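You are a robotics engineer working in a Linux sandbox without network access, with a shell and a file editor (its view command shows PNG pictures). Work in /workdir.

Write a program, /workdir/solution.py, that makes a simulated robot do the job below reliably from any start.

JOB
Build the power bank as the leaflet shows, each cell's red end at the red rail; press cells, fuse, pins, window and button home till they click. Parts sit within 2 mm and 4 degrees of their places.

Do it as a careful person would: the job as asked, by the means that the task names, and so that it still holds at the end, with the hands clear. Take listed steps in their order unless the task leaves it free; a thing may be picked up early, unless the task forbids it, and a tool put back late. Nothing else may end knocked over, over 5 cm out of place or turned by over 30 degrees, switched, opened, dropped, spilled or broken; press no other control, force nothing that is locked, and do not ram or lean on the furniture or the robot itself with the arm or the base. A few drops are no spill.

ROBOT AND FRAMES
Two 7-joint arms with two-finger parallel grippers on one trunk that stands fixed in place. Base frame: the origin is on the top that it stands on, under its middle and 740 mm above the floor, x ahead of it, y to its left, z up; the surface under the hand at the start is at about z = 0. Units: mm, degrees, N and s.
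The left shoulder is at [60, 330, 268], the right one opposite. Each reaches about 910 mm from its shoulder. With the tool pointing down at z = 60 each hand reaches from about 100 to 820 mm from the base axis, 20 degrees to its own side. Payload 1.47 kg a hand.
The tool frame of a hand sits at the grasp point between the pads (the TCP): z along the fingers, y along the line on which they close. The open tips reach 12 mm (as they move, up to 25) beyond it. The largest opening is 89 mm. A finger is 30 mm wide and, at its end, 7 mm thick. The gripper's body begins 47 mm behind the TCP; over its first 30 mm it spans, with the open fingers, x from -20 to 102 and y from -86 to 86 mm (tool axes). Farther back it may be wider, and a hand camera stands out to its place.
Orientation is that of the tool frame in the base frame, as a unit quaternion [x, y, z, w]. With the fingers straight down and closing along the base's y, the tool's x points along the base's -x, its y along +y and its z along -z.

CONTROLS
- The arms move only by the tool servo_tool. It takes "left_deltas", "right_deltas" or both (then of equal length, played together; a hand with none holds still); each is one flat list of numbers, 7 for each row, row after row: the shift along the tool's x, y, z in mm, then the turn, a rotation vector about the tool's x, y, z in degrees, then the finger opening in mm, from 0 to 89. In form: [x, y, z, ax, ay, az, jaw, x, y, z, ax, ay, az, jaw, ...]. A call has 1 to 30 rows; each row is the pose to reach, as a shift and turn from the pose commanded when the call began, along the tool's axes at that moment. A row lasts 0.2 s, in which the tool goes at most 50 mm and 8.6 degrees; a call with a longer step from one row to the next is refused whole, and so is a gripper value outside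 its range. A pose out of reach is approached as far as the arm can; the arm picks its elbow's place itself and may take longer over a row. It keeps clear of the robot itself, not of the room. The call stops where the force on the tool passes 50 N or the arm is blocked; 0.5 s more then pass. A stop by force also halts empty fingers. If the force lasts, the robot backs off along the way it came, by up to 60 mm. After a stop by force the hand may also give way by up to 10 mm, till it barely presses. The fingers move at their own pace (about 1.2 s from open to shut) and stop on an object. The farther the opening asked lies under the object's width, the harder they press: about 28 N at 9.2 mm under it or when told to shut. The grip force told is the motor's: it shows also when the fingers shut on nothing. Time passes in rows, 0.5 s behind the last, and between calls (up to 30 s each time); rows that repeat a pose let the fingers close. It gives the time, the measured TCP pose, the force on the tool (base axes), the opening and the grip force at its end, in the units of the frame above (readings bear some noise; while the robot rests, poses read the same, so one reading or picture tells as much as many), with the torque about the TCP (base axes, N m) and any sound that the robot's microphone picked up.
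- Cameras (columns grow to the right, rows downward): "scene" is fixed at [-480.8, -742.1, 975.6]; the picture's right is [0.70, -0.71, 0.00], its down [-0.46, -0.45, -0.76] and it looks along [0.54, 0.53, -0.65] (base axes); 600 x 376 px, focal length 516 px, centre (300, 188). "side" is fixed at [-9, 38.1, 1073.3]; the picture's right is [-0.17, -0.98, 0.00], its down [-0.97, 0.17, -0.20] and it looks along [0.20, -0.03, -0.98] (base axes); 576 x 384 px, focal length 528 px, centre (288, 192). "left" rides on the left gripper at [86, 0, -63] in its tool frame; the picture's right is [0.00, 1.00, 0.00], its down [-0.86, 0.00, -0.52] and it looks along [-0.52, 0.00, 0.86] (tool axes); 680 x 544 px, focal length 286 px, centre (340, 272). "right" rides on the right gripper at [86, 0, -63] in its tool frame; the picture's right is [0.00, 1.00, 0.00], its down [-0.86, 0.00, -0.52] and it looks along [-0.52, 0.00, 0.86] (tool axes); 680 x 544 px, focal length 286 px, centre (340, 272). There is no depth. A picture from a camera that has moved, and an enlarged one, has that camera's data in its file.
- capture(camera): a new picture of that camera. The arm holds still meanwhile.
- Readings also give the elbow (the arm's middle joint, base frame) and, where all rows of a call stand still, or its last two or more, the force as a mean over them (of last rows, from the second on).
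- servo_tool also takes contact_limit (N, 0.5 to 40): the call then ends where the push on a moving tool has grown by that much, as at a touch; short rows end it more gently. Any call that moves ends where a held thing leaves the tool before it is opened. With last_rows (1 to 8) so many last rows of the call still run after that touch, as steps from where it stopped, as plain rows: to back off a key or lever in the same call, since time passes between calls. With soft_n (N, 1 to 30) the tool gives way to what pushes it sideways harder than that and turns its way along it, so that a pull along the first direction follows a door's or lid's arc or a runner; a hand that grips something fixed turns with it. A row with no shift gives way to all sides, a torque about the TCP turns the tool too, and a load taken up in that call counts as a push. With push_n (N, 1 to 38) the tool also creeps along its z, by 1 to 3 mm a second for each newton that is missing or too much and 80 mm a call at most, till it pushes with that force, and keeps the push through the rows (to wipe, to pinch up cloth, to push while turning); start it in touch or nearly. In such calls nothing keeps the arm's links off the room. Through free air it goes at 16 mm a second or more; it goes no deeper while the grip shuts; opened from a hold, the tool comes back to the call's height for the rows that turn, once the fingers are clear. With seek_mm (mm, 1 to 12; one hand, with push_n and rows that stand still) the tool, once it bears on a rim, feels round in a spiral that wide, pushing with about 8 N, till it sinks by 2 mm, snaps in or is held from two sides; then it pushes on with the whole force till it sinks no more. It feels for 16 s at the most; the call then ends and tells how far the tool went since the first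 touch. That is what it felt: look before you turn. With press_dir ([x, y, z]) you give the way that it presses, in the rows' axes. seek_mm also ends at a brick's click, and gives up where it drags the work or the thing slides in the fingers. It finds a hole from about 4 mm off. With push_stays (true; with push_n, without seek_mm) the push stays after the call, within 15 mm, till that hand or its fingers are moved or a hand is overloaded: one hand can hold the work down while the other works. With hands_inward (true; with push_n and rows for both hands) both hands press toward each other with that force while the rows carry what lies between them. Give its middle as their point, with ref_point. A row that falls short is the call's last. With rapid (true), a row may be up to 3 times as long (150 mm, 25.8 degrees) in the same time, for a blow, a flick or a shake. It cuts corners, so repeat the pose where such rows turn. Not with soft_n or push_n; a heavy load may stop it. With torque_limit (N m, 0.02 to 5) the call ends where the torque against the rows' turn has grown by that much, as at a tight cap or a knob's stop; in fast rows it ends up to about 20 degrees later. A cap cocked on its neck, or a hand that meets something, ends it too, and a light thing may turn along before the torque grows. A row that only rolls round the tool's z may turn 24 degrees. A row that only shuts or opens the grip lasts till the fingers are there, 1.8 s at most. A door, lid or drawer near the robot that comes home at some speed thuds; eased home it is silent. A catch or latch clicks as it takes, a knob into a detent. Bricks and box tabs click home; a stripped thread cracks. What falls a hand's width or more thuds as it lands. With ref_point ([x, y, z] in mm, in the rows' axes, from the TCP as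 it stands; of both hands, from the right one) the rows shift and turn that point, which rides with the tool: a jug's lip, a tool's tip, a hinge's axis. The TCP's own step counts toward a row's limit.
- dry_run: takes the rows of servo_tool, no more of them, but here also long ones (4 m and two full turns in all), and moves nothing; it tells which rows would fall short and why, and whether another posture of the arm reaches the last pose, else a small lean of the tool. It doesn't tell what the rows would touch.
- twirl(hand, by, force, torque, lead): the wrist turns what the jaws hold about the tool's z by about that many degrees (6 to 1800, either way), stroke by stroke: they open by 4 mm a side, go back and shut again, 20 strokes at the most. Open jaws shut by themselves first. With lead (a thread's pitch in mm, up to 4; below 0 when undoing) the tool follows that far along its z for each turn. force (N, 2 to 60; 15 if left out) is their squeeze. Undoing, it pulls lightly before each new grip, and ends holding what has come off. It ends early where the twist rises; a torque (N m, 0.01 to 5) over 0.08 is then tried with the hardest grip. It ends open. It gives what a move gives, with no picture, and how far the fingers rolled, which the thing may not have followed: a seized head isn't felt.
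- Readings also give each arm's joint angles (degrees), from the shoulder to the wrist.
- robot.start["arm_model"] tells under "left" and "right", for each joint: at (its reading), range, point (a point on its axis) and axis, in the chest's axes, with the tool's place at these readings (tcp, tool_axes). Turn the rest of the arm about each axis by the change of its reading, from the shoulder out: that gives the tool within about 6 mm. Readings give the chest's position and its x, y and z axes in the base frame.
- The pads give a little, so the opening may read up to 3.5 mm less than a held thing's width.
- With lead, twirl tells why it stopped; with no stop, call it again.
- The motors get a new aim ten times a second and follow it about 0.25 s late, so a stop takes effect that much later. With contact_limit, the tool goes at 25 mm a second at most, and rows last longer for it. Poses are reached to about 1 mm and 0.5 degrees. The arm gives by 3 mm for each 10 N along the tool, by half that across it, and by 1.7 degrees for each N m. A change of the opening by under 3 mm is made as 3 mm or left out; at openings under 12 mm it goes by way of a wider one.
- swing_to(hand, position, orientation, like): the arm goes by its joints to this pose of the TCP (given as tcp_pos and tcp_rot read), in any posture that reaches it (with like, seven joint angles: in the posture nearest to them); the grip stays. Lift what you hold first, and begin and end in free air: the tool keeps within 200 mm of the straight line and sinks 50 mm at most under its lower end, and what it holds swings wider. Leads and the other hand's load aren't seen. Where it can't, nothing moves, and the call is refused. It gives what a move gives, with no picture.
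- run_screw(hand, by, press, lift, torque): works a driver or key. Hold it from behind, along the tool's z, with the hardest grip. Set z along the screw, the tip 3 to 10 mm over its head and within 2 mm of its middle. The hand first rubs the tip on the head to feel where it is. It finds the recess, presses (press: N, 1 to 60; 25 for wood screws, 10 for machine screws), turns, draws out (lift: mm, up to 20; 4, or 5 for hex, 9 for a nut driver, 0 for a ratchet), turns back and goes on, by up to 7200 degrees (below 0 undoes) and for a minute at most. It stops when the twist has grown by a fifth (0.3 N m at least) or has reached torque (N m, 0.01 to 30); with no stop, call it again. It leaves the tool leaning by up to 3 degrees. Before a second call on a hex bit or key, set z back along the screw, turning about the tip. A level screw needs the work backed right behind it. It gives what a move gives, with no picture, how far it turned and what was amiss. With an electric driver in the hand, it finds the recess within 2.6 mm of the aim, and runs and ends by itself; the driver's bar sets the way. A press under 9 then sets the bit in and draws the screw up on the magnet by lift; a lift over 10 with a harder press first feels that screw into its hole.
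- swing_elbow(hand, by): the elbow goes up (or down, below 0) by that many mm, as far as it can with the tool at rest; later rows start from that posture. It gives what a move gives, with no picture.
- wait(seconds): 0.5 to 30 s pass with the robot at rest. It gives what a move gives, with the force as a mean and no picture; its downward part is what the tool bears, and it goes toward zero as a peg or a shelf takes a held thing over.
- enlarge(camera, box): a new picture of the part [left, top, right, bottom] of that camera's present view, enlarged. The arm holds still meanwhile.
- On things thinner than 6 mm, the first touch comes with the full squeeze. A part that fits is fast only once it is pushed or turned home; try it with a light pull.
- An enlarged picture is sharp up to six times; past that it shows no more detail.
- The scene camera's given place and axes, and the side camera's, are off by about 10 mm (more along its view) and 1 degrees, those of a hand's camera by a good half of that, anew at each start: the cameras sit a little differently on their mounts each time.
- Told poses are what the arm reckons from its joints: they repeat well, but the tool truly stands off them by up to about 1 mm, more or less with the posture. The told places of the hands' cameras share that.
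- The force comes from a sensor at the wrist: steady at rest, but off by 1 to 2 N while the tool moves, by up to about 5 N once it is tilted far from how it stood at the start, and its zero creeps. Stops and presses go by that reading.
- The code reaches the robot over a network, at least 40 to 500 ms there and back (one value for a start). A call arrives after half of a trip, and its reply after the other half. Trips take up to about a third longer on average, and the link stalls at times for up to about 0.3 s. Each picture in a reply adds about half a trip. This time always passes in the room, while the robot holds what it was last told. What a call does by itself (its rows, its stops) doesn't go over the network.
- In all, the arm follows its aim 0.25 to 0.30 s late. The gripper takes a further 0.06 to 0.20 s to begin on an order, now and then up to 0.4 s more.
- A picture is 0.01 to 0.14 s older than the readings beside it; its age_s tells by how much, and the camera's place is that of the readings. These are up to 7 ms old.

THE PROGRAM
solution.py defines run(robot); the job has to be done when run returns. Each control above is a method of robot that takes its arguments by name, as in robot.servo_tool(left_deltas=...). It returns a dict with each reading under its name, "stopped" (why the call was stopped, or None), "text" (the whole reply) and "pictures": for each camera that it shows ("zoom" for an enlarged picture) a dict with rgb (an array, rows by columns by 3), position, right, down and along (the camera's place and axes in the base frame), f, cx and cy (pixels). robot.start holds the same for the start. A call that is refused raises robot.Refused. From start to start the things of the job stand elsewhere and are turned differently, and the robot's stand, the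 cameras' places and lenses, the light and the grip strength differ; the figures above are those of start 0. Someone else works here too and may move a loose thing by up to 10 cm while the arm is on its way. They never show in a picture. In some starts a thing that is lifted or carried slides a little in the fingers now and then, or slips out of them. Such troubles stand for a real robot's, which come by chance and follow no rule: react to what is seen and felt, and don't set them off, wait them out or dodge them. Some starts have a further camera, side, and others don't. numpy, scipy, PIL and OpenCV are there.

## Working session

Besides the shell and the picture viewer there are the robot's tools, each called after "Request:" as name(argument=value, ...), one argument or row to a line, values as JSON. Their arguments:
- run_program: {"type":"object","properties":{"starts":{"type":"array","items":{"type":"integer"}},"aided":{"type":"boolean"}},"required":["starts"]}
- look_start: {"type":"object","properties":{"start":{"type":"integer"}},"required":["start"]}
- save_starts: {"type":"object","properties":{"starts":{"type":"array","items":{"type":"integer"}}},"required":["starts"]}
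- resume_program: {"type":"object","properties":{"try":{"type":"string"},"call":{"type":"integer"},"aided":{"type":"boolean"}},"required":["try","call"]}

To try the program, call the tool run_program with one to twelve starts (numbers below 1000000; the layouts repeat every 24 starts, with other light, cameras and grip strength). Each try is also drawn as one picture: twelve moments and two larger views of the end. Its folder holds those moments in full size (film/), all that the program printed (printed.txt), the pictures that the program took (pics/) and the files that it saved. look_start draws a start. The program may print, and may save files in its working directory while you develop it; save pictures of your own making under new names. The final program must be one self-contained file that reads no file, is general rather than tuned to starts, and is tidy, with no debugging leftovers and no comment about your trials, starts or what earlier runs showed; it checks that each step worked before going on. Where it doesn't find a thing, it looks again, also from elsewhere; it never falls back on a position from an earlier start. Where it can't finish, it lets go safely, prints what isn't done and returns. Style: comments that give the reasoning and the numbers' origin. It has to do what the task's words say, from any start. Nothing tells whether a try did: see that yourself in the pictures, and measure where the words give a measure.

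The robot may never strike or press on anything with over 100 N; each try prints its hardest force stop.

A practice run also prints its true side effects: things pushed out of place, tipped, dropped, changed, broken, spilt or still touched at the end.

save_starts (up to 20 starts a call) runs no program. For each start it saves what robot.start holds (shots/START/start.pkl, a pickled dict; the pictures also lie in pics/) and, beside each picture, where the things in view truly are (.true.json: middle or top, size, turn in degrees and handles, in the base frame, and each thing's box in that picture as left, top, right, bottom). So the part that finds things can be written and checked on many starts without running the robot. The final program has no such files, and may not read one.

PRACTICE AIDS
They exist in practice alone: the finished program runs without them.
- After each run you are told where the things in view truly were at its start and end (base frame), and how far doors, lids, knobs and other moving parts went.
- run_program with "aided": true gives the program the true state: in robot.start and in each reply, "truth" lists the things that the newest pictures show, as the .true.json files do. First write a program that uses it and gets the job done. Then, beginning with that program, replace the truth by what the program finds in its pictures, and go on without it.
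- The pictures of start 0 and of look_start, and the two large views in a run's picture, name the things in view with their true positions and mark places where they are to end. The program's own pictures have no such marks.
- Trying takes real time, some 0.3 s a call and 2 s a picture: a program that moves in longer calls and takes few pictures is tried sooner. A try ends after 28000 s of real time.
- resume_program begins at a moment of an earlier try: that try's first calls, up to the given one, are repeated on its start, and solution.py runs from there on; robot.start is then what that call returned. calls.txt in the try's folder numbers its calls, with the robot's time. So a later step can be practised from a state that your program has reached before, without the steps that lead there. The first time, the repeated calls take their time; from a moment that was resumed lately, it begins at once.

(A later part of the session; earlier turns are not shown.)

```bash
cd /workdir; cat dev/shapes.py dev/eye.py dev/grip.py
```

```text
#IMPORTS
from arm import *
#END

# The things' shapes in mm, measured in close pictures. Each frame is the case's once the part is at its place: x towards
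# the fuse holder, y towards the red rail, z up.
SIDES = (-1, 1)
BAYS = -72.05 + 22.2 * np.arange(6)
CORNERS = [(96.5 * a, 28.0 * b) for a in SIDES for b in SIDES]


def mark(x, y, z, colour, weight=1.0):
    """A patch or an opening in a level face."""
    return box(x, y, (z, z + 0.04), colour, weight=weight)


def hole(radius, at, z, colour='edge', weight=1.0):
    return rod(radius, (z, z + 0.04), colour, at=at, weight=weight)


CASE = ([box((-86, 86), (-41, 41), (0, 3)), box((-84.6, 51.5), (33.2, 37.6), (3, 18), 'red', bevel=0.5),
         box((-84.6, 51.5), (-37.6, -33.2), (3, 18), bevel=0.5), box((81.4, 84.6), (-36, 36), (3, 14), bevel=0.5),
         box((52, 54.2), (-35.5, 35.8), (3, 9)), box((55, 81), (2.7, 13.3), (3, 10.9)),
         box((55, 81), (2.7, 13.3), (10.9, 11), 'white', corner=1), mark((60.5, 75.5), (7.07, 8.93), 11, 'edge')]
        + [box((54.2, 81.4), y, (3, 9)) for y in ((-35.5, -33.5), (-0.2, 1.8), (13.9, 15.9), (33.8, 35.8))]
        + [box((86 * a, 104 * a), (-41, 41), (0, 12), 'grey', bevel=0.3, corner=3) for a in SIDES]
        + [box((-86, 86), (38 * a, 41 * a), (0, 12), 'grey', bevel=0.3, weight=0.3) for a in SIDES]
        + [hole(2.87, at, 12, 'black') for at in CORNERS]
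        + [box((x - 1.5, x + 1.5), (-33.2, 33.2), (3, 12), bevel=0.4) for x in np.r_[BAYS - 11.1, BAYS[-1] + 11.1]]
        + [box((x - 1.4, x + 1.4), (y - 1.4, y + 1.4), (12, 25)) for x in (-83.15, 50.05) for y in (-27.9, -12.1, 12.1, 27.9)]
        + [mark((x - a, x + a), (y - b, y + b), 3, 'white') for x in BAYS
           for y, a, b in ((21.85, 5.93, 1.33), (21.85, 1.33, 5.93), (-18.5, 3.28, 1.55))])
LID = ([box((-87.9, 87.9), (-41, 41), (0, 18), 'grey', bevel=0.5, corner=3),
        box((-47.6, 7.6), (-6.5, 6.5), (17, 27.3), 'edge', bevel=0.8, corner=1.5),
        mark((60, 75.9), (-25.75, -9.8), 18, 'edge', 2), hole(3.2, (67.9, 18.05), 18, weight=2)]
       + [box((84 * a, 104 * a), (-41, 41), (0, 3.5), 'grey', bevel=0.3, corner=3) for a in SIDES]
       + [hole(3.3, at, 3.5) for at in CORNERS])
BOARD = ([box((-13, 13), (-16, 16), (0, 8.9), 'pcb', bevel=0.3), box((-9, 9), (-8, 6), (8, 15), 'black', bevel=0.2),
          box((-12, -4), (8, 15.8), (8, 15.1), 'grey', bevel=0.7)]
         + [box((0.75 * a, 12.2 * a), (-15.9, -8.1), (8, 15), 'metal', bevel=0.15) for a in SIDES])
TORCH = [box((-13, 13), (-8, 7), (0, 15), 'edge', bevel=0.9), box((-9.5, 9.5), (6, 8), (2, 14.8), 'edge', bevel=0.6, weight=0.5),
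         box((-9, 9), (3, 7.8), (14.7, 15.05), 'yellow', weight=2)]
FUSE = ([box((-9.4, 9.4), (-2.6, 2.6), (0, 12.15), 'yellow', bevel=0.55)]
        + [box((2.1 * a, 7.1 * a), (-0.3, 0.3), (-6.35, 0.5), 'edge', weight=1.5) for a in SIDES])
CELL = [rod(9, (-32.2, 22.2), 'green', (0.7, 0)), rod(9, (22.2, 32.2), 'red', (0, 0.7), weight=1.5)]
PAD = [box((-67, 67), (-6, 6), (0, 4.9)), box((-66.8, 66.8), (-5.8, 5.8), (4.9, 5), 'white', longest=30)]    # its flanks lie in the shade
PIN = [rod(6.8, (0, 13.05), 'orange', (0, 1.3)), rod(2.5, (-12, 1), 'orange', (1, 0), weight=1.5)]
WINDOW = [box((-11.9, 11.9), (-11.9, 11.9), (0, 6.3), 'metal', bevel=0.7), mark((-8.9, 8.9), (-8.9, 8.9), 6.5, 'glass', 2),
          box((-7.6, 7.6), (-7.6, 7.6), (-3, 0.5))]
BUTTON = [rod(7.4, (0, 7.9), 'red', (0, 1)), rod(2.95, (-5, 1), 'red', (1.1, 0), weight=1.5), hole(6.4, (0, 0), 7.9, weight=0.5)]


def tray(a, b):
    """A tray with these half sides: its floor is 4 mm high, its rim 9."""
    return ([box((-a, a), (-b, b), (0, 4), corner=6)]
            + [box((s * (a - 3), s * a), (5 - b, b - 5), (0, 9), 'edge', weight=0.3) for s in SIDES]
            + [box((5 - a, a - 5), (s * (b - 3), s * b), (0, 9), 'edge', weight=0.3) for s in SIDES])


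def stand(x, y, a, b, top):
    """A white stand on a tray; only its top is bright enough to go by."""
    return [box((x - a, x + a), (y - b, y + b), (4, top - 0.1)), box((x - a, x + a), (y - b, y + b), (top - 0.1, top), 'white', corner=min(a, b) / 4)]


PARTS_TRAY = tray(115, 125) + sum([stand(-71.5, -45 + 45 * k, 10, 10, 16) for k in range(4)]
                                  + [stand(-71.5, -90, 13, 13, 9), stand(-19.5, -90, 12, 12, 9), stand(-19.5, -35, 12, 12, 12)]
                                  + [stand(55.5 + 22 * a, -89 + 36 * k + 9 * b, 4, 1.5, 9) for k in range(6) for a in SIDES for b in SIDES], [])
LID_TRAY = tray(113, 112) + sum([stand(x, 40 * a, 12, 3, 11) for x in (-75, -30) for a in SIDES], [])
ARM_FEET = [([rod(66, (0, 14)), rod(52, (0, 90))], shift(60, 330 * a)) for a in SIDES] + [([rod(60, (0, 90))], np.eye(4))]    # and the mast's


def slope(z, front, depth, colour=None):
    """A piece of the leaflet, which is 420 mm wide and leans back from its foot at x = 0."""
    return Solid([(front + LEAFLET_LEAN * h + d, y, h) for h in z for d in (0, depth) for y in (-210, 210)], colour)


LEAFLET_FOOT = [slope((0, 60), 0, 1, 'white'), slope((50, 90), -2, 1)]           # the second hides the first one's upper edge
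LEAFLET = [slope((0, 160), -3, 30)]                                  # its place is known to about 3 mm


def tongue(half, y, z, corner):
    """A black plate whose two corners at the far end are rounded."""
    rim = [(half - corner + corner * np.cos(a), z[1] - corner + corner * np.sin(a)) for a in np.linspace(0, np.pi / 2, 4)]
    return Solid(np.array([(s * x, v, w) for x, w in [*rim, (half, z[0])] for s in SIDES for v in y]), 'black')


@functools.lru_cache(None)
def fingers(gap):
    """The fingers at this opening, in the tool frame: pad, plate, rib and the linkage behind them."""
    tip, half = tip_reach(gap), gap / 2 + 0.15
    return [solid for a in SIDES for solid in (
        tongue(14.7, (a * half, a * (half + 3)), (tip - 37.5, tip - 1.2), 2.9),
        tongue(16, (a * (half + 2), a * (half + 6.9)), (tip - 39.8, tip), 3.8),
        tongue(7.8, (a * (half + 6), a * (half + 13.9)), (tip - 45, tip - 7.9), 5.5),
        box((-17, 19), (a * (half + 2), a * (half + 24)), (tip - 75, tip - 37)))]
#IMPORTS
from shapes import *
#END

BEFORE_WALL = {'left': (459, 369, 272), 'right': (305, -572, 329)}
ON_TABLE = stiffness((10, 10, 0.3), (0.02, 0.02, 10))


def told_camera(shot):
    axes = np.array([shot['right'], shot['down'], shot['along']]).T
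    return pose(Rotation.from_matrix(axes).as_matrix(), shot['position'])


class Hand(Arm):
    """An arm with its camera."""

    def __init__(self, rig, name):
        super().__init__(rig, name)
        self.lens = rig.robot.start['pictures'][name]
        self.told_mount = self.mount = inv(self.T) @ told_camera(self.lens)
        self.finger_pictures = []

    def develop(self, shot):
        # the camera's axes are told with more digits than the tool's quaternion
        tool = pose((told_camera(shot) @ inv(self.told_mount))[:3, :3], self.T[:3, 3])
        screens = [(fingers(round(hand.gap, 1)), T) for hand, T in ((self, tool), (self.other, self.other.T))]
        pic = Picture(shot, tool @ self.mount, screens)
        pic.tool = tool
        keep(self, shot, pic)  #DEV
        return pic

    def enlarged(self, box):
        return self.rig.call('enlarge', camera=self.name, box=[int(round(v)) for v in box])['pictures']['zoom']

    def picture(self, points=None):
        """A picture of the whole view, or enlarged (up to six times) to just hold these points."""
        if points is None:
            return self.develop(self.rig.call('capture', camera=self.name)['pictures'][self.name])
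        size = np.array(self.lens['rgb'].shape[1::-1])
        c = apply(inv(self.T @ self.mount), points)
        pixels = np.clip((self.lens['cx'], self.lens['cy']) + self.lens['f'] * c[:, :2] / np.maximum(c[:, 2:], 1), 0, size)
        low, high = pixels.min(axis=0), pixels.max(axis=0)
        half = size / 2 * np.clip(((high - low) / size).max(), 1 / 6, 1)
        middle = np.clip((low + high) / 2, half, size - half)
        return self.develop(self.enlarged([*(middle - half), *(middle + half)]))

    def panorama(self):
        """The whole view at twice the detail, from four enlarged quarters."""
        h, w = self.lens['rgb'].shape[:2]
        tiles = [[self.enlarged([u, v, u + w / 2, v + h / 2]) for u in (0, w / 2)] for v in (0, h / 2)]
        return self.develop({**tiles[0][0], 'rgb': np.vstack([np.hstack([tile['rgb'] for tile in row]) for row in tiles])})

    def facing(self, point, far, yaw, tilt, above=0.2):
        """The tool pose from which the camera sees the point from that far, above the fingers in its picture."""
        axes = down(yaw, tilt)
        return pose(axes, np.asarray(point, float) - axes @ apply(self.mount, far * unit((0, -above, 1))))

    def go_to_any(self, poses):
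        """Go to the one of these poses that is easiest to reach."""
        self.other.park()
        if not self.load:
            self.rise()
            self.open_wide()
        _, run, _ = self.postures([[T] for T in poses], tries=8, floor=CLUTTER_TOP)
        self.travel_any([[poses[k]] for k in dict.fromkeys(run)][:3])

    def find_fingers(self):
        """Place the camera by the two finger tips, seen against the bare wall ahead."""
        self.other.park()
        self.travel([pose(down(0, -38), BEFORE_WALL[self.name])])
        for jaw in (89, 20):
            self.set_jaw(jaw)
            solids = fingers(round(self.gap, 1))
            if jaw == 89:
                pic = self.picture()
                pic.screens = []
                cube = np.array([(x, y, z) for x, y, _ in lattice(14, 2) for z in range(-14, 15, 2)]) @ pic.tool[:3, :3].T
                T = match(solids, [pic.tool], [pic], cube, blur=1.5)[0][1]
                self.mount = inv(T) @ pic.T
            tips = [s.points for s in solids[1::4]]
            for points in tips if jaw == 89 else [np.vstack(tips)]:
                pic = self.picture(apply(self.T, np.vstack([points + d for d in (-6, 6)])))
                pic.screens, pic.solids = [], solids
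                self.finger_pictures.append(pic)
        self.calibrate()

    def calibrate(self, case=None, pics=()):
        """Fit the camera's place on the hand to the finger pictures and, with the case's pose, to pictures of the case."""
        case = first = np.eye(4) if case is None else case
        prior = np.zeros((12, 12))
        prior[:6, :6], prior[6:, 6:] = stiffness(8, 0.7), ON_TABLE                # the cameras sit off by about that much
        views = self.finger_pictures + list(pics)
        slack = np.zeros((len(views), 6))
        for reach in (3, 2, 1.5, 1, 0.7, 0.7):
            terms = []
            for pic, own in zip(views, slack):
                pic.T = pic.tool @ self.mount
                on_case = pic in pics
                T = moved(case, own) if on_case else pic.tool
                A, offset, weight, _ = edge_terms(pic, CASE if on_case else pic.solids, T, reach)
                R = pic.T[:3, :3]
                by_mount = -A @ np.block([[R, np.cross(R.T, T[:3, 3] - pic.eye).T], [np.zeros((3, 3)), R]])
                terms.append((np.hstack([by_mount, A * on_case]), A * on_case, offset, weight))
            drift = np.r_[offset_of(inv(self.told_mount) @ self.mount, np.eye(4)), offset_of(case, first)]
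            step, own = solve_edges(terms, prior, drift, slack, reach / 2)
            self.mount, case, slack = self.mount @ moved(np.eye(4), step[:6]), moved(case, step[6:]), slack + own
        for pic in views:
            pic.T = pic.tool @ self.mount
        print(self.name, 'mount', (self.mount - self.told_mount)[:3, 3], np.degrees(drift[3:6]), 'slack', slack[:, :3].std(0))  #DEV
        return case
#IMPORTS
from find import *
#END

# A grip is the box between the two pads in the part's frame, the axis along which they close, and a cost.
Grip = namedtuple('Grip', 'x y z axis cost')
# homes: where the part goes in the case. The heights count from there: at entry it first meets the case, under sunk it
# is surely on its way in, and from drop it may be let go. force: how hard it is pushed while it is held.
# top: the height of the face on which it is pressed till it clicks; None if it is only laid in.
Fitting = namedtuple('Fitting', 'grips homes entry sunk drop force top')
FITTINGS = {
    'case': Fitting([Grip((-20, 20), (-41, 41), (0, 12), 1, 0)], [], 0, 0, 0, 0, None),
    'board': Fitting([Grip((-12, 12), (-16, 16), (3, 14.5), 1, 0), Grip((-13, 13), (-15, 15), (0, 8.5), 0, 0)],
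                     [shift(67.9, -16.85, 3)], 11, 5.2, 3.5, 3, None),
    'torch': Fitting([Grip((-9, 9), (-8, 8), (2, 14.5), 1, 0), Grip((-13, 13), (-7, 6), (0.5, 14.5), 0, 2)],
                     [shift(67.9, 24.9, 3)], 11, 5.2, 3.5, 3, None),
    'fuse': Fitting([Grip((-9, 9), (-2.6, 2.6), (0, 12.1), 1, 0), Grip((-9.4, 9.4), (-2.6, 2.6), (0, 12.1), 0, 0)],
                    [shift(68, 8, 11)], 6.5, 4.5, 3, 15, 12.15),
    'cell': Fitting([Grip((-8.5, 8.5), (-4, 4), (-32.5, 32.5), 2, 0), Grip((0, 0), (-9, 9), (-14, 14), 1, 0)],
                    [frame(EX, EY, (x, 0, 12)) for x in BAYS], 15, 11, 13, 0, 9),
    'pad': Fitting([Grip((-14, 14), (-6, 6), (0, 5), 1, 0)], [shift(-16.55, 20 * a, 21) for a in SIDES], 4, 2.5, 1.5, 0, None),
    'lid': Fitting([Grip((-30, 7), (-6.5, 6.5), (18, 27), 1, 0)], [shift(0, 0, 12)], 13, 1.5, 0, 4, None),
    'pin': Fitting([Grip((0, 0), (-6.8, 6.8), (0, 12.5), 1, 0), Grip((0, 0), (-2.5, 2.5), (-11.5, 0), 1, 2),
                    Grip((-2, 2), (-1, 1), (-12, 13.05), 2, 8)], [shift(x, y, 15.5) for x, y in CORNERS], 12, 7, 4, 11, 13.05),
    'window': Fitting([Grip((-11, 11), (-11.9, 11.9), (0, 6), 1, 0), Grip((-11.9, 11.9), (-11, 11), (0, 6), 0, 0)],
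                      [shift(68, -17.8, 30)], 3, 2, 0, 19, 6.3),
    'button': Fitting([Grip((0, 0), (-7.4, 7.4), (0, 7.5), 1, 0), Grip((0, 0), (-2.95, 2.95), (-5, 0), 1, 2),
                       Grip((-2, 2), (-1, 1), (-5, 7.9), 2, 8)], [shift(67.9, 18.05, 30)], 5, 3.3, 1, 11, 7.9)}
ASIDE = [0] + [a * x for x in (3, 6, 7.5, 9, 10.5, 12, 13.2, 14.3, 15.5, 17, 20) for a in SIDES]     # from the pads' middle

# Grasps that differ only by a shift of the part between the pads: its poses in the tool frame, and their costs.
Grasps = namedtuple('Grasps', 'width local costs')
# Those grasps with the part at one pose: the tool's poses, their costs, and for a home the heights of letting go.
Way = namedtuple('Way', 'grasps tools costs drops home', defaults=(None, None))


def opening(width):
    """How wide the fingers stand round a part: 3 mm clear on each side, and not under the 12 mm that they reach directly."""
    return max(width + 6.0, 12.5)


@functools.lru_cache(None)
def hand_points(width):
    """Points on the outside of the room that the hand takes up as it closes on that width. They are 4 mm apart, so
    that nothing slips between them."""
    def rim(half, corner, end, back):
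        points = [(half - corner + corner * np.cos(a), end - corner + corner * np.sin(a)) for a in (0, np.pi / 4, np.pi / 2)]
        points += [(half, z) for z in np.arange(end - corner - 4, end - back, -4)] + [(x, end) for x in np.arange(1.7, half - corner - 1, 3.5)]
        return [(a * x, z) for x, z in points for a in SIDES]

    tip, shut, wide = tip_reach(width), width / 2, opening(width) / 2
    layers = [(rim(14.7, 2.9, tip - 1.2, 12), [shut + 0.3]), (rim(16, 3.8, tip, 36), np.linspace(shut + 2, wide + 7, 3)),
              (rim(7.8, 5.5, tip - 7.9, 24), [wide + 10.5, wide + 14]), (rim(19, 2, tip - 37, 4), [wide + 12, wide + 24]),
              ([(x, -47) for x in range(-20, 103, 15)], [0, 25]), ([(x, -47) for x in (-20, 0, 20)], [wide + 30, wide + 42]),
              ([(-42, -80), (-59, -100), (-45, -130), (110, -65)], [0, 15])]
    return np.array([(x, a * y, z) for outline, ys in layers for x, z in outline for y in ys for a in SIDES])


def tightness(gap):
    """The cost of passing something by this gap. Places are known to half a mm, so 3 mm are plenty."""
    return np.where(gap > 0.45, 2 * np.maximum(3 - gap, 0) ** 2, np.inf)


def crowding(tools, width, things):
    """What speaks against the hand closing at each of these poses, among these things on the table."""
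    points = hand_points(width) @ tools[:, :3, :3].transpose(0, 2, 1) + tools[:, None, :3, 3]
    cost = tightness(points[..., 2].min(axis=1))
    ok = np.isfinite(cost)
    if ok.any():
        cost[ok] += tightness(gaps(points[ok], things, 3)).sum(axis=0)
    return cost


@functools.lru_cache(None)
def all_grasps(part):
    """The grasps that a part offers: for each grip the approaches all round, 15 degrees apart, the camera on either side."""
    found = []
    for grip in FITTINGS[part.name].grips:
        bounds, across = np.array(grip[:3], float), np.eye(3)[grip.axis]
        width, middle = np.ptp(bounds[grip.axis]), bounds.mean(axis=1)
        bounds[grip.axis] = middle[grip.axis]
        face = np.unique(np.stack(np.meshgrid(*[np.linspace(a, b, 9) for a, b in bounds]), axis=-1).reshape(-1, 3), axis=0)
        wider = [([s], np.eye(4)) for s in part.solids if np.abs((s.points - middle) @ across).max() > width / 2 + 1]
        tip = tip_reach(width)
        rolls = range(0, 360, 15) if part.period else [0] if grip.axis == 2 else range(0, 181, 15)
        for roll, side in [(roll, side) for roll in rolls for side in SIDES]:
            z = turn(across, roll) @ (EX if grip.axis == 2 else -EZ)
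            R = np.array([np.cross(side * across, z), side * across, z]).round(6)
            first = ((face - middle) @ z).min()
            local = np.array([pose(R, (x, 0, tip - 1.2 - bite - first) - R @ middle)
                              for x in ASIDE for bite in (2.3, 3.1, 4, 5, 6.5, 8, 10, 12)])
            x, _, z = np.moveaxis(face @ R.T + local[:, None, :3, 3], 2, 0)
            inside = np.minimum.reduce([14.7 - np.abs(x), tip - 1.2 - z, (11.8 + tip - np.abs(x) - z) / np.sqrt(2)])     # the pad's outline
            bite, covered = inside.max(axis=1), inside > 0
            centre = (x * covered).sum(axis=1) / np.maximum(covered.sum(axis=1), 1)
            lever = np.abs(centre - (R @ part.middle)[0] - local[:, 0, 3])
            costs = grip.cost + np.where(bite > 1.6, 2 * np.maximum(5 - bite, 0) ** 2, np.inf) + 0.15 * np.abs(centre) + 0.2 * lever + 4 * (1 - covered.mean(axis=1))
            costs += 0.3 * tightness(gaps((hand_points(width) - local[:, None, :3, 3]) @ R, wider, 3)).sum(axis=0)
            ok = np.isfinite(costs)
            if ok.any():
                found.append(Grasps(width, local[ok], costs[ok]))
    return found


def way(grasps, T, things, steepest=50):
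    """The grasps on a part at pose T; None if the hand has no room or leans by more than steepest degrees."""
    R = T[:3, :3] @ grasps.local[0, :3, :3].T
    lean, roll = np.degrees(np.arccos(np.clip(-R[2, 2], -1, 1))), np.degrees(np.arcsin(min(abs(R[2, 1]), 1)))
    if lean > steepest or roll > 35:
        return None
    tools = T @ np.linalg.inv(grasps.local)
    costs = grasps.costs + (lean / 15) ** 2 + (roll / 8) ** 2 + crowding(tools, grasps.width, things)
    return Way(grasps, tools, costs) if np.isfinite(costs).any() else None


def pickings(part, choice, things):
    """The ways to take up a part where it lies, by these grasps. A round part is the same at any turn about its axis."""
    poses = [part.T]
    if not part.period:
        level = frame(EZ if abs(part.T[2, 2]) < 0.95 else EX, part.T[:3, 2], part.T[:3, 3])
        poses = [level @ spin(EZ, a) for a in range(0, 360, 15)]
    return [w for grasps in choice for T in poses if (w := way(grasps, T, things))]


def settings(grasps, base, seat, drop, things, steepest):
    """The way to set a part down at base @ seat by these grasps, each let go as low as the fingers allow, or None."""
    drops, costs = np.linspace(drop, 0, int(np.ceil(drop / 2)) + 1), []
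    for height in drops:
        found = way(grasps._replace(costs=0 * grasps.costs), base @ shift(z=height) @ seat, things, steepest)
        if found is None:
            break
        costs.append(found.costs + 1.5 * height)
    if costs:
        return Way(grasps, base @ seat @ np.linalg.inv(grasps.local), np.min(costs, axis=0), drops[np.argmin(costs, axis=0)], seat)
    return None


def placings(part, choice, case, homes, things):
    """The ways to set a part into these homes of the case by these grasps."""
    return [w for grasps in choice for home in homes for angle in range(0, 360, part.period or 30)
            if (w := settings(grasps, case, home @ spin(EZ, angle), FITTINGS[part.name].drop, things, 47))]


def heights(grasps):
    """How low and how high the finger plates reach along the part's z axis, for each grasp."""
    tip = tip_reach(grasps.width)
    z = (np.array([(x, 0, h) for x in (-16, 16) for h in (tip, tip - 40)]) - grasps.local[:, None, :3, 3]) @ grasps.local[0, :3, 2]
    return z.min(axis=1), z.max(axis=1)


def upright(grasps):
    """Whether these grasps come straight down the part's z axis."""
    return grasps.local[0, 2, 2] < -0.999


def gives(part, grasps):
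    """Whether a hand with these grasps leaves the top of a small part to the other: it comes from below, or from the
    side with its camera below."""
    x, _, z = grasps.local[0, :3, 2]
    return part.radius < 25 and (x < -0.985 or z > 0.985)


def sharing(giving, taking):
    """What speaks against each pair of two hands' grasps on one part; the second hand takes it from above."""
    return tightness(heights(taking)[0] - heights(giving)[1][:, None] - 0.2)


def run_to(tool, height=CLUTTER_TOP + 12):
    """The tool's poses for coming down along its axis, from above everything on the table."""
    back = max((height + 8 - apply(tool, (0, 0, 25))[2]) / -tool[2, 2], 20)
    return [tool @ shift(z=-back), tool]


def touching(point):
    """Tool poses, leaning by up to 45 degrees, in which the lowest spot of the shut fingers is at this point."""
    tips, tools = np.vstack([s.points for s in fingers(0.0)]), []
    for yaw in range(0, 360, 30):
        for tilt, roll in ((0, 0), (20, 0), (-20, 0), (45, 0), (-45, 0), (15, 25), (15, -25), (-15, 25), (-15, -25)):
            R = down(yaw, tilt) @ turn(EX, roll)
            spots = tips @ R.T
            tools.append(pose(R, point - spots[spots[:, 2] < spots[:, 2].min() + 0.05].mean(axis=0)))
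    return np.array(tools)


def spheres_round(part):
    """Spheres that cover a held part, in the tool frame."""
    low, high = part.points.min(axis=0), part.points.max(axis=0)
    counts = np.ceil((high - low) / 42).astype(int)
    size = (high - low) / counts
    return [(apply(part.local, low + size * np.add(k, 0.5)), np.linalg.norm(size) / 2) for k in np.ndindex(*counts)]
```

```bash
cd /workdir; sed -n 1,330p dev/job.py
```

```text
#IMPORTS
from grip import *
#END

ORDER = ['board', 'torch', 'fuse'] + 6 * ['cell'] + 2 * ['pad'] + ['lid'] + 4 * ['pin'] + ['window', 'button']      # the leaflet's
HAND_OVER, PUT_DOWN = 15.0, 50.0                                    # what these detours cost, beside the grasps' costs
PEEK = 14.0                                                         # so much wider the fingers stand till the camera has seen the part
NUDGES = [(0, 0), (0, 0), (0.7, 0), (-0.7, 0), (0, 0.7), (0, -0.7), (1.2, 0), (-1.2, 0)]     # mm beside a home, for one try after another
# The sides that a part may turn up when it is put down, if not just its top; from the slanted ones it keels over.
RESTS = {'pin': [(1, 0, 0), (-1, 0, 0), (1.2, 0, 1), (-1.2, 0, 1)], 'button': [(1, 0, 0), (-1, 0, 0), (1.2, 0, 1), (-1.2, 0, 1)],
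         'cell': [(1, 0, 0), (-1, 0, 0)], 'fuse': [(0, 1, 0), (0, -1, 0), (0, 1.2, 1), (0, -1.2, 1)]}

# A grasp on a lying part, the tool's pose for it, and its pose at the part's home if it goes straight there.
Plan = namedtuple('Plan', 'cost hand width local tool end')


class Slid(Failed):
    """The part has moved in the fingers, so that the plan for it is void."""


def holds(hand, width):
    """Whether the fingers stand as they do on a grip of that width; the pads may give a little."""
    return width - 2.5 < hand.gap < width + 1.2


def cramped(T):
    """By how many mm the homes of a case at T are nearer to the mast's bar or an arm's foot than an upright hand allows."""
    spots = apply(inv(T), [(55, 0, 0), (60, 330, 0), (60, -330, 0)])[:, :2]
    return ((112, 125, 125) - np.linalg.norm(np.maximum(np.abs(spots) - CORNERS[-1], 0), axis=1)).max()


class Job(Bench):
    """Builds the power bank."""

    def __init__(self, robot):
        super().__init__(robot)
        self.seats = {}                                             # the parts that are in, and their poses in the case
        self.tried_case = np.eye(4)                                 # where the case was at the last attempt to move it
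        self.width = 0.0                                            # of the grip on the part that is held
        self.homeward = {}                                          # for each hand, its ways to set in the part that is next
        self.lay = UP                                               # the side that this part had up when it was taken
        self.put_downs = 0                                          # how often it has been put down

    # ---- planning

    def obstacles(self, part):
        """All that the fingers must keep clear of."""
        return self.known(part) + ARM_FEET + [(LEAFLET, self.leaflet)]

    def walls(self, part):
        """What stands in the way of a part that lies down: the obstacles without the trays' floors."""
        return [(solids[solids in (PARTS_TRAY, LID_TRAY):], T) for solids, T in self.obstacles(part)]

    def efforts(self, hand, runs, **how):
        """How hard it is for the hand to go through each of these runs of poses; inf where it can't."""
        best = np.full(len(runs), np.inf)
        for first in range(0, len(runs), 40):
            cost, run, _ = hand.postures(runs[first:first + 40], tries=12, **{'other': np.array(PARKED[hand.other.name]), **how})
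            np.minimum.at(best, first + run, 0.1 * cost)
        return best

    def in_reach(self, hand, ways):
        """The ways that this hand can go, with its effort added to their costs."""
        found = []
        for width in {w.grasps.width for w in ways}:
            these = sorted((w for w in ways if w.grasps.width == width), key=lambda w: w.costs.min())[:120]
            tools, picking = [w.tools[w.costs.argmin()] for w in these], these[0].home is None
            runs = [run_to(T) if picking else [shift(z=50) @ T, T] for T in tools]
            efforts = self.efforts(hand, runs, jaw=opening(width) + PEEK * picking)
            found += [w._replace(costs=w.costs + effort) for w, effort in zip(these, efforts) if np.isfinite(effort)]
        return found

    def endings(self, part, choice, hands):
        """For each of these hands, the ways to set the part into the case by these grasps. Any corner will do for a
        pin; cells and pads go in one beside the other."""
        taken = [seat for other, seat in self.seats.items() if other.name == part.name]
        homes = [home for home in FITTINGS[part.name].homes if all(distance(home, seat) > 1 for seat in taken)]
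        ways = placings(part, choice, self.case.T, homes[:4 if part.name == 'pin' else 1], self.known(part) + ARM_FEET)
        return {hand: self.in_reach(hand, ways) for hand in hands}

    def takings(self, part, giver, grasps):
        """The grasps by which the other hand can take the part over from these and set it in, with each pair's cost."""
        return [(end.grasps, HAND_OVER + end.costs + end.grasps.costs + sharing(grasps, end.grasps))
                for end in self.homeward[giver.other] if gives(part, grasps) and upright(end.grasps)]

    def plans(self, part, detour):
        """The plans for taking up the part where it lies, the best first. detour: the cost of putting it down again."""
        useful = [grasps for grasps in all_grasps(part) if np.isfinite(detour) or gives(part, grasps)
                  or any(end.grasps is grasps for ends in self.homeward.values() for end in ends)]
        picks, plans = pickings(part, useful, self.obstacles(part)), []
        for hand in self.rig.arms:
            for pick in self.in_reach(hand, picks):
                onward = [(detour, None)] + [(end.costs, end) for end in self.homeward[hand] if end.grasps is pick.grasps]
                onward += [(costs.min(axis=1), None) for _, costs in self.takings(part, hand, pick.grasps)]
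                costs, end = min(((pick.costs + costs, end) for costs, end in onward), key=lambda option: option[0].min())
                k = costs.argmin()
                if np.isfinite(costs[k]):
                    plans.append(Plan(costs[k], hand, pick.grasps.width, pick.grasps.local[k], pick.tools[k], end and end.tools[k]))
        return sorted(plans, key=lambda plan: plan.cost)

    def outlook(self, part, T):
        """What it would cost to bring the part home if it lay at T."""
        before = part.hand, part.local
        part.put(T)
        plans = self.plans(part, np.inf)
        part.hand, part.local = before
        return plans[0].cost if plans else 3 * PUT_DOWN

    def set_out(self, part, plans):
        """Bring a hand over the part by the best plan that there is a way for. A posture from which the part can be
        carried home in a straight line comes first: that is low and gentle, and a swing is neither."""
        options = []
        for plan in plans[:10]:
            run = run_to(plan.tool)
            options.append((plan.cost + 4, plan, run))
            if plan.end is not None:
                run = run + [between(run[0], shift(z=50) @ plan.end, share) for share in np.linspace(0, 1, 8)]
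                if np.isfinite(self.efforts(plan.hand, [run], jaw=opening(plan.width) + PEEK)[0]):
                    options.append((plan.cost, plan, run))
        options.sort(key=lambda option: option[0])
        print('plan', [(round(float(c), 1), p.hand.name, round(float(p.width), 1), len(r)) for c, p, r in options[:5]], 'picks', len(plans), {h.name: len(e) for h, e in self.homeward.items()})  #DEV
        for _, plan, run in options[:8]:
            with contextlib.suppress(NoWay):
                plan.hand.other.park()
                plan.hand.rise()
                plan.hand.set_jaw(opening(plan.width) + PEEK)
                plan.hand.travel(run)
                return plan
        raise NoWay(f'no hand can get at the {part.name}')

    # ---- taking and letting go

    def note(self, what, hand):  #DEV
        brief(self.rig.reply, hand.name, f'{what} #{self.rig.calls}')  #DEV

    def close_on(self, part, hand, width, local):
        """Shut the hand on the part, which it then holds about as planned: the pads centre it and square it up."""
        truly = inv(hand.T) @ part.T
        hand.set_jaw(max(width - 3, 0) if part.name == 'pad' else 0)
        self.note('closed', hand)  #DEV
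        if not holds(hand, width):
            hand.set_jaw(opening(width))
            raise Failed(f'the {hand.name} hand missed the {part.name}')
        off = apply(truly, part.middle * (0, 0, 1)) - apply(local, part.middle * (0, 0, 1))
        part.hand, part.local, self.width = hand, shift(off[0], 0, off[2]) @ local, width
        hand.load = spheres_round(part)

    def let_go(self, part):
        hand = part.hand
        part.put(part.T)
        hand.load = []
        hand.set_jaw(opening(self.width))
        self.note('let go', hand)  #DEV
        hand.rise()

    def approach(self, hand, T, short=1.5, step=8.0):
        """Go to T, ready to stop at a touch; whether it got to within so many mm."""
        hand.line(T, step=step, contact_limit=5)
        self.note(f'approach {(inv(T) @ hand.T)[:3, 3]}', hand)  #DEV
        return distance(hand.T, T) < short

    def hover(self, part, hand):
        """Place the part once more from the posture in which the hand will meet it: the arm's errors differ with that."""
        pic, known = hand.picture(around(apply(part.T, part.points), 8)), self.known(part)
        prior = stiffness((0.8, 0.8, 0.4), np.array((0.5, 0.5, 1.5)) / (1 + part.radius / 50))
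        merit, T = part.judge(part.T, [pic], prior, known, (2.5, 1.5, 0.8, 0.5))
        print('hover', part.name, round(merit, 2), offset_of(T, part.T) * (1, 1, 1, 57, 57, 57), 'lean', np.degrees(np.arccos(min(1, -hand.T[2, 2]))).round(), pic.name[:4])  #DEV
        if merit < SURE:
            raise Failed(f'the {part.name} is not under the hand')
        part.put(T)

    def take(self, part, plans):
        """Close a hand on a lying part by one of these plans."""
        TAG[0] = 'pick_' + part.name  #DEV
        _, hand, width, local, tool, end = self.set_out(part, plans)
        print('grasp', hand.name, width, local[:3, 3], local[:3, 2])  #DEV
        part.put(tool @ local)                                      # a round part is turned about its axis to suit the grasp
        self.hover(part, hand)
        # A grasp that isn't the last may be as deep as the fingers get, which counts for much on a thin part.
        (high, tool), deeper = run_to(part.T @ inv(local)), 1.2 if end is None else 0
        hand.line(high @ shift(z=3), jaw=opening(width))
        if not (self.approach(hand, tool @ shift(z=-9)) and self.approach(hand, tool @ shift(z=deeper), 1.5 + deeper, step=3)):
            hand.line(high)
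            raise Failed(f'the fingers met something at the {part.name}')
        self.close_on(part, hand, width, local)

    def pick(self, part, plans):
        self.take(part, plans)
        self.lay, hand = part.T[2, :3], part.hand
        hand.line(shift(z=15) @ hand.aim, step=6)
        hand.rise()

    def draggings(self, part):
        """The ways to draw a part along with the shut finger tips resting on it, as (cost, hand, tool poses), best first."""
        things, walls, skin = self.obstacles(part), self.walls(part), apply(part.T, part.skin)
        middle = apply(part.T, part.solids[0].middle)
        spots = middle + lattice(6, 6, [50])
        spots[:, 2] -= [depth_to([(part.solids, part.T)], spot, -EZ[None])[0] for spot in spots]
        spots = sorted(spots[spots[:, 2] > spots[:, 2].max() - 1], key=lambda spot: np.linalg.norm(spot - middle))
        spots = spots[0], max(spots, key=lambda spot: gaps(spot[None, None], ARM_FEET, 60).min())
        tools = np.vstack([touching(spot) for spot in np.unique(spots, axis=0)])
        tools = tools[np.isfinite(crowding(shift(z=-1) @ tools, 0, things))]
        efforts = np.array([self.efforts(hand, [run_to(tool) for tool in tools], jaw=PEEK) for hand in self.rig.arms])
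        options = []
        for angle in range(0, 360, 30) if np.isfinite(efforts).any() else ():
            steps = np.arange(0, 57, 4)[:, None] * turn(EZ, angle)[:, 0]
            room = gaps(skin + steps[:, None] + 0.7 * EZ, walls, 40).min(axis=0)
            free = np.logical_and.accumulate(room > min(room[0], 0.5) - 0.5)
            k = max(np.nonzero(free)[0][3:], key=lambda k: room[k] - 0.1 * k, default=None)
            if k is None:
                continue
            costs = efforts + np.mean([crowding(shift(*step - EZ) @ tools, 0, things) for step in steps[:k + 1:2]], axis=0) + 10 * (1 + tools[:, 2, 2])
            if np.isfinite(costs).any():
                costs += self.outlook(part, shift(*steps[k]) @ part.T) - room[k] + self.random.uniform(0, 10 * part.tries)
                options += [(costs[h, i], self.rig.arms[h], [*run_to(tools[i]), shift(*steps[k]) @ tools[i]])
                            for h, i in zip(*np.unravel_index(np.argsort(costs, axis=None)[:3], costs.shape)) if np.isfinite(costs[h, i])]
        return sorted(options, key=lambda option: option[0])

    def drag(self, part, options):
        """Draw a part that no grasp gets at into the open."""
        TAG[0] = 'drag_' + part.name  #DEV
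        for _, hand, run in options[:8]:
            with contextlib.suppress(NoWay):
                hand.other.park()
                hand.rise()
                hand.set_jaw(PEEK)
                hand.travel(run)
                break
        else:
            raise NoWay(f'no hand can get at the {part.name}')
        (_, tool, end), before = run, part.place
        print('drag', part.name, hand.name, round(_[0, 3]), (end - tool)[:3, 3], tool[:3, 2], tool[:3, 0])  #DEV
        self.hover(part, hand)
        tool, move = shift(*part.place - before) @ tool, (end - tool)[:3, 3]
        hand.line(shift(z=5) @ tool @ shift(z=-5), jaw=0)
        self.approach(hand, shift(z=4) @ tool)
        if self.bear_down(hand, shift(z=-3) @ tool, 0)[2, 3] > tool[2, 3] + 3:
            raise Failed(f'the fingers did not come to rest on the {part.name}')
        hand.line(shift(*move - 1.2 * EZ) @ hand.aim, step=4, contact_limit=12)            # 1.2 mm of give press with 4 N
        self.note('dragged', hand)  #DEV
        part.put(shift(*(hand.T - tool)[:2, 3]) @ part.T)
        hand.line(shift(z=10) @ hand.aim, step=5)
        self.survey()

    def check_hold(self, part, pic):
        """Set right where the part is in the fingers. It may have slid along the pads or turned between them."""
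        hand, tool = part.hand, part.hand.T
        if not holds(hand, self.width):
            raise Failed(f'the {part.name} has slipped out')

        def judged(T, mm, degrees):
            return part.judge(T, [pic], stiffness((mm, 0.1, mm), (0.4, degrees, 0.4), tool), (), (1.5, 1, 0.6, 0.5))

        told_truth(self, part, TAG[0])  #DEV
        merit, T = judged(part.T, 0.4, 1)
        pivot = tool @ shift(z=tip_reach(self.width) - 5)
        poses = [pivot @ spin(EY, a) @ inv(pivot) @ part.T for a in np.linspace(-1, 1, 13) * min(30, 900 / part.radius)]
        slides = lattice(10, 1) @ tool[:3, [0, 2, 1]].T
        other, slid = max((judged(T, 1.5, 4) for _, T in match(part.solids, poses, [pic], slides, 0.8)[:4]), key=lambda f: f[0])
        print('hold', part.name, round(merit, 2), (offset_of(inv(tool) @ T, part.local) * (1, 1, 1, 57, 57, 57))[::2 if 0 else 1][[0, 2, 4]], 'or', round(other, 2), (offset_of(inv(tool) @ slid, part.local) * (1, 1, 1, 57, 57, 57))[[0, 2, 4]], 'gap', hand.gap, pic.name[:4])  #DEV
        if other > merit + 0.25:
            part.put(slid, hand)
            hand.load = spheres_round(part)
            raise Slid(f'the {part.name} has slid in the fingers')
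        part.put(T, hand)

    # ---- from hand to hand

    def meetings(self, part, taker):
        """Poses of the part in the air at which its holder and the other hand could both have it."""
        side, ahead = part.hand.chain.side, part.local[2, :3]                              # ahead: the giver's z on the part
        half = np.degrees(np.arccos(np.clip(-ahead[2], -1, 1))) / 2
        across, middle = unit(ahead + EZ), unit(ahead - EZ) if half < 80 else EX
        pair = np.column_stack([np.cross(across, middle), across, middle])
        pitches = (0, -20, 20) if half < 80 else range(0, 360, 45)
        return [pose(turn(EZ, yaw) @ turn(EY, pitch) @ np.diag([side, -side, -1]) @ pair.T, (x, y, z))
                for x, y, z in ((300, 0, 110), (330, 0, 190)) for yaw in (0, -25, 25) for pitch in pitches]

    def hand_over(self, part, width, local):
        giver, taker = part.hand, part.hand.other
        TAG[0] = 'give_' + part.name  #DEV
        taker.park()
        taker.set_jaw(opening(width) + PEEK)
        poses = self.meetings(part, taker)
        efforts = self.efforts(giver, [[T @ inv(part.local)] for T in poses], floor=CLUTTER_TOP)
        efforts += self.efforts(taker, [[T @ inv(local) @ shift(z=-back) for back in (60, 0)] for T in poses], floor=CLUTTER_TOP, other=False)
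        if np.isinf(efforts.min()):
            raise NoWay('the hands cannot meet')
        giver.travel([poses[efforts.argmin()] @ inv(part.local)])
        self.check_hold(part, giver.picture(around(apply(part.T, part.points), 12)))
        taker.travel([part.T @ inv(local) @ shift(z=-back) for back in (60, 25, 0)], near=True)
        # The giver's fingers are large and well known: they show the taker's camera how the two arms' reckonings differ.
        tips = [s.placed(inv(part.local)) for s in fingers(round(giver.gap, 1))]
        T, pics = part.T, []
        for back in (60, 22):
            taker.line(T @ inv(local) @ shift(z=-back))
            pics.append(taker.picture(around(apply(T, part.points), 22)))
            pics[-1].screens.pop()
            if len(pics) == 1:
                T = match(part.solids + tips, [T], pics, lattice(8, 1.6) @ pics[0].T[:3, :3].T, 1.5)[0][1]
            T, share = fit(part.solids + tips, T, pics, stiffness(1.5, 0.5), middle=part.T)
            print('meet', round(share, 2), offset_of(T, part.T) * (1, 1, 1, 57, 57, 57))  #DEV
        seen, share = fit(part.solids, T, pics, stiffness(0.5, 1), (1.2, 0.8, 0.5), [(tips, T)])
        print('meet part', round(share, 2), offset_of(seen, T) * (1, 1, 1, 57, 57, 57))  #DEV
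        if share < 0.25:
            taker.line(taker.aim @ shift(z=-50))
            raise Failed(f'the {part.name} is not seen in the other hand')
        taker.set_jaw(opening(width))
        before = part.local, self.width
        try:
            if not self.approach(taker, seen @ inv(local), 2, step=5):
                raise Failed('the hands met too early')
            part.put(seen)
            self.close_on(part, taker, width, local)
        except Failed:
            part.hand, (part.local, self.width) = giver, before
            taker.line(taker.aim @ shift(z=-60))
            raise
        giver.load = []
        giver.set_jaw(before[1] + 16)
        giver.line(giver.aim @ shift(z=-70))
        self.note('given', taker)  #DEV

    def clearings(self, part):
        """The three spots, on the table or in a tray, that have the most room round them and are handy for both arms."""
        spots = lattice(400, 10) + (290, 0, 0)
        spots = spots[np.abs(spots[:, 0] - 290) < 95]
        spots[:, 2] = [self.level_at(spot) for spot in spots]
        merit = gaps(spots[:, None] + EZ, self.walls(part), part.radius + 35).min(axis=0) - 0.06 * np.linalg.norm(spots - (300, 0, 0), axis=1)
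        found = []
```

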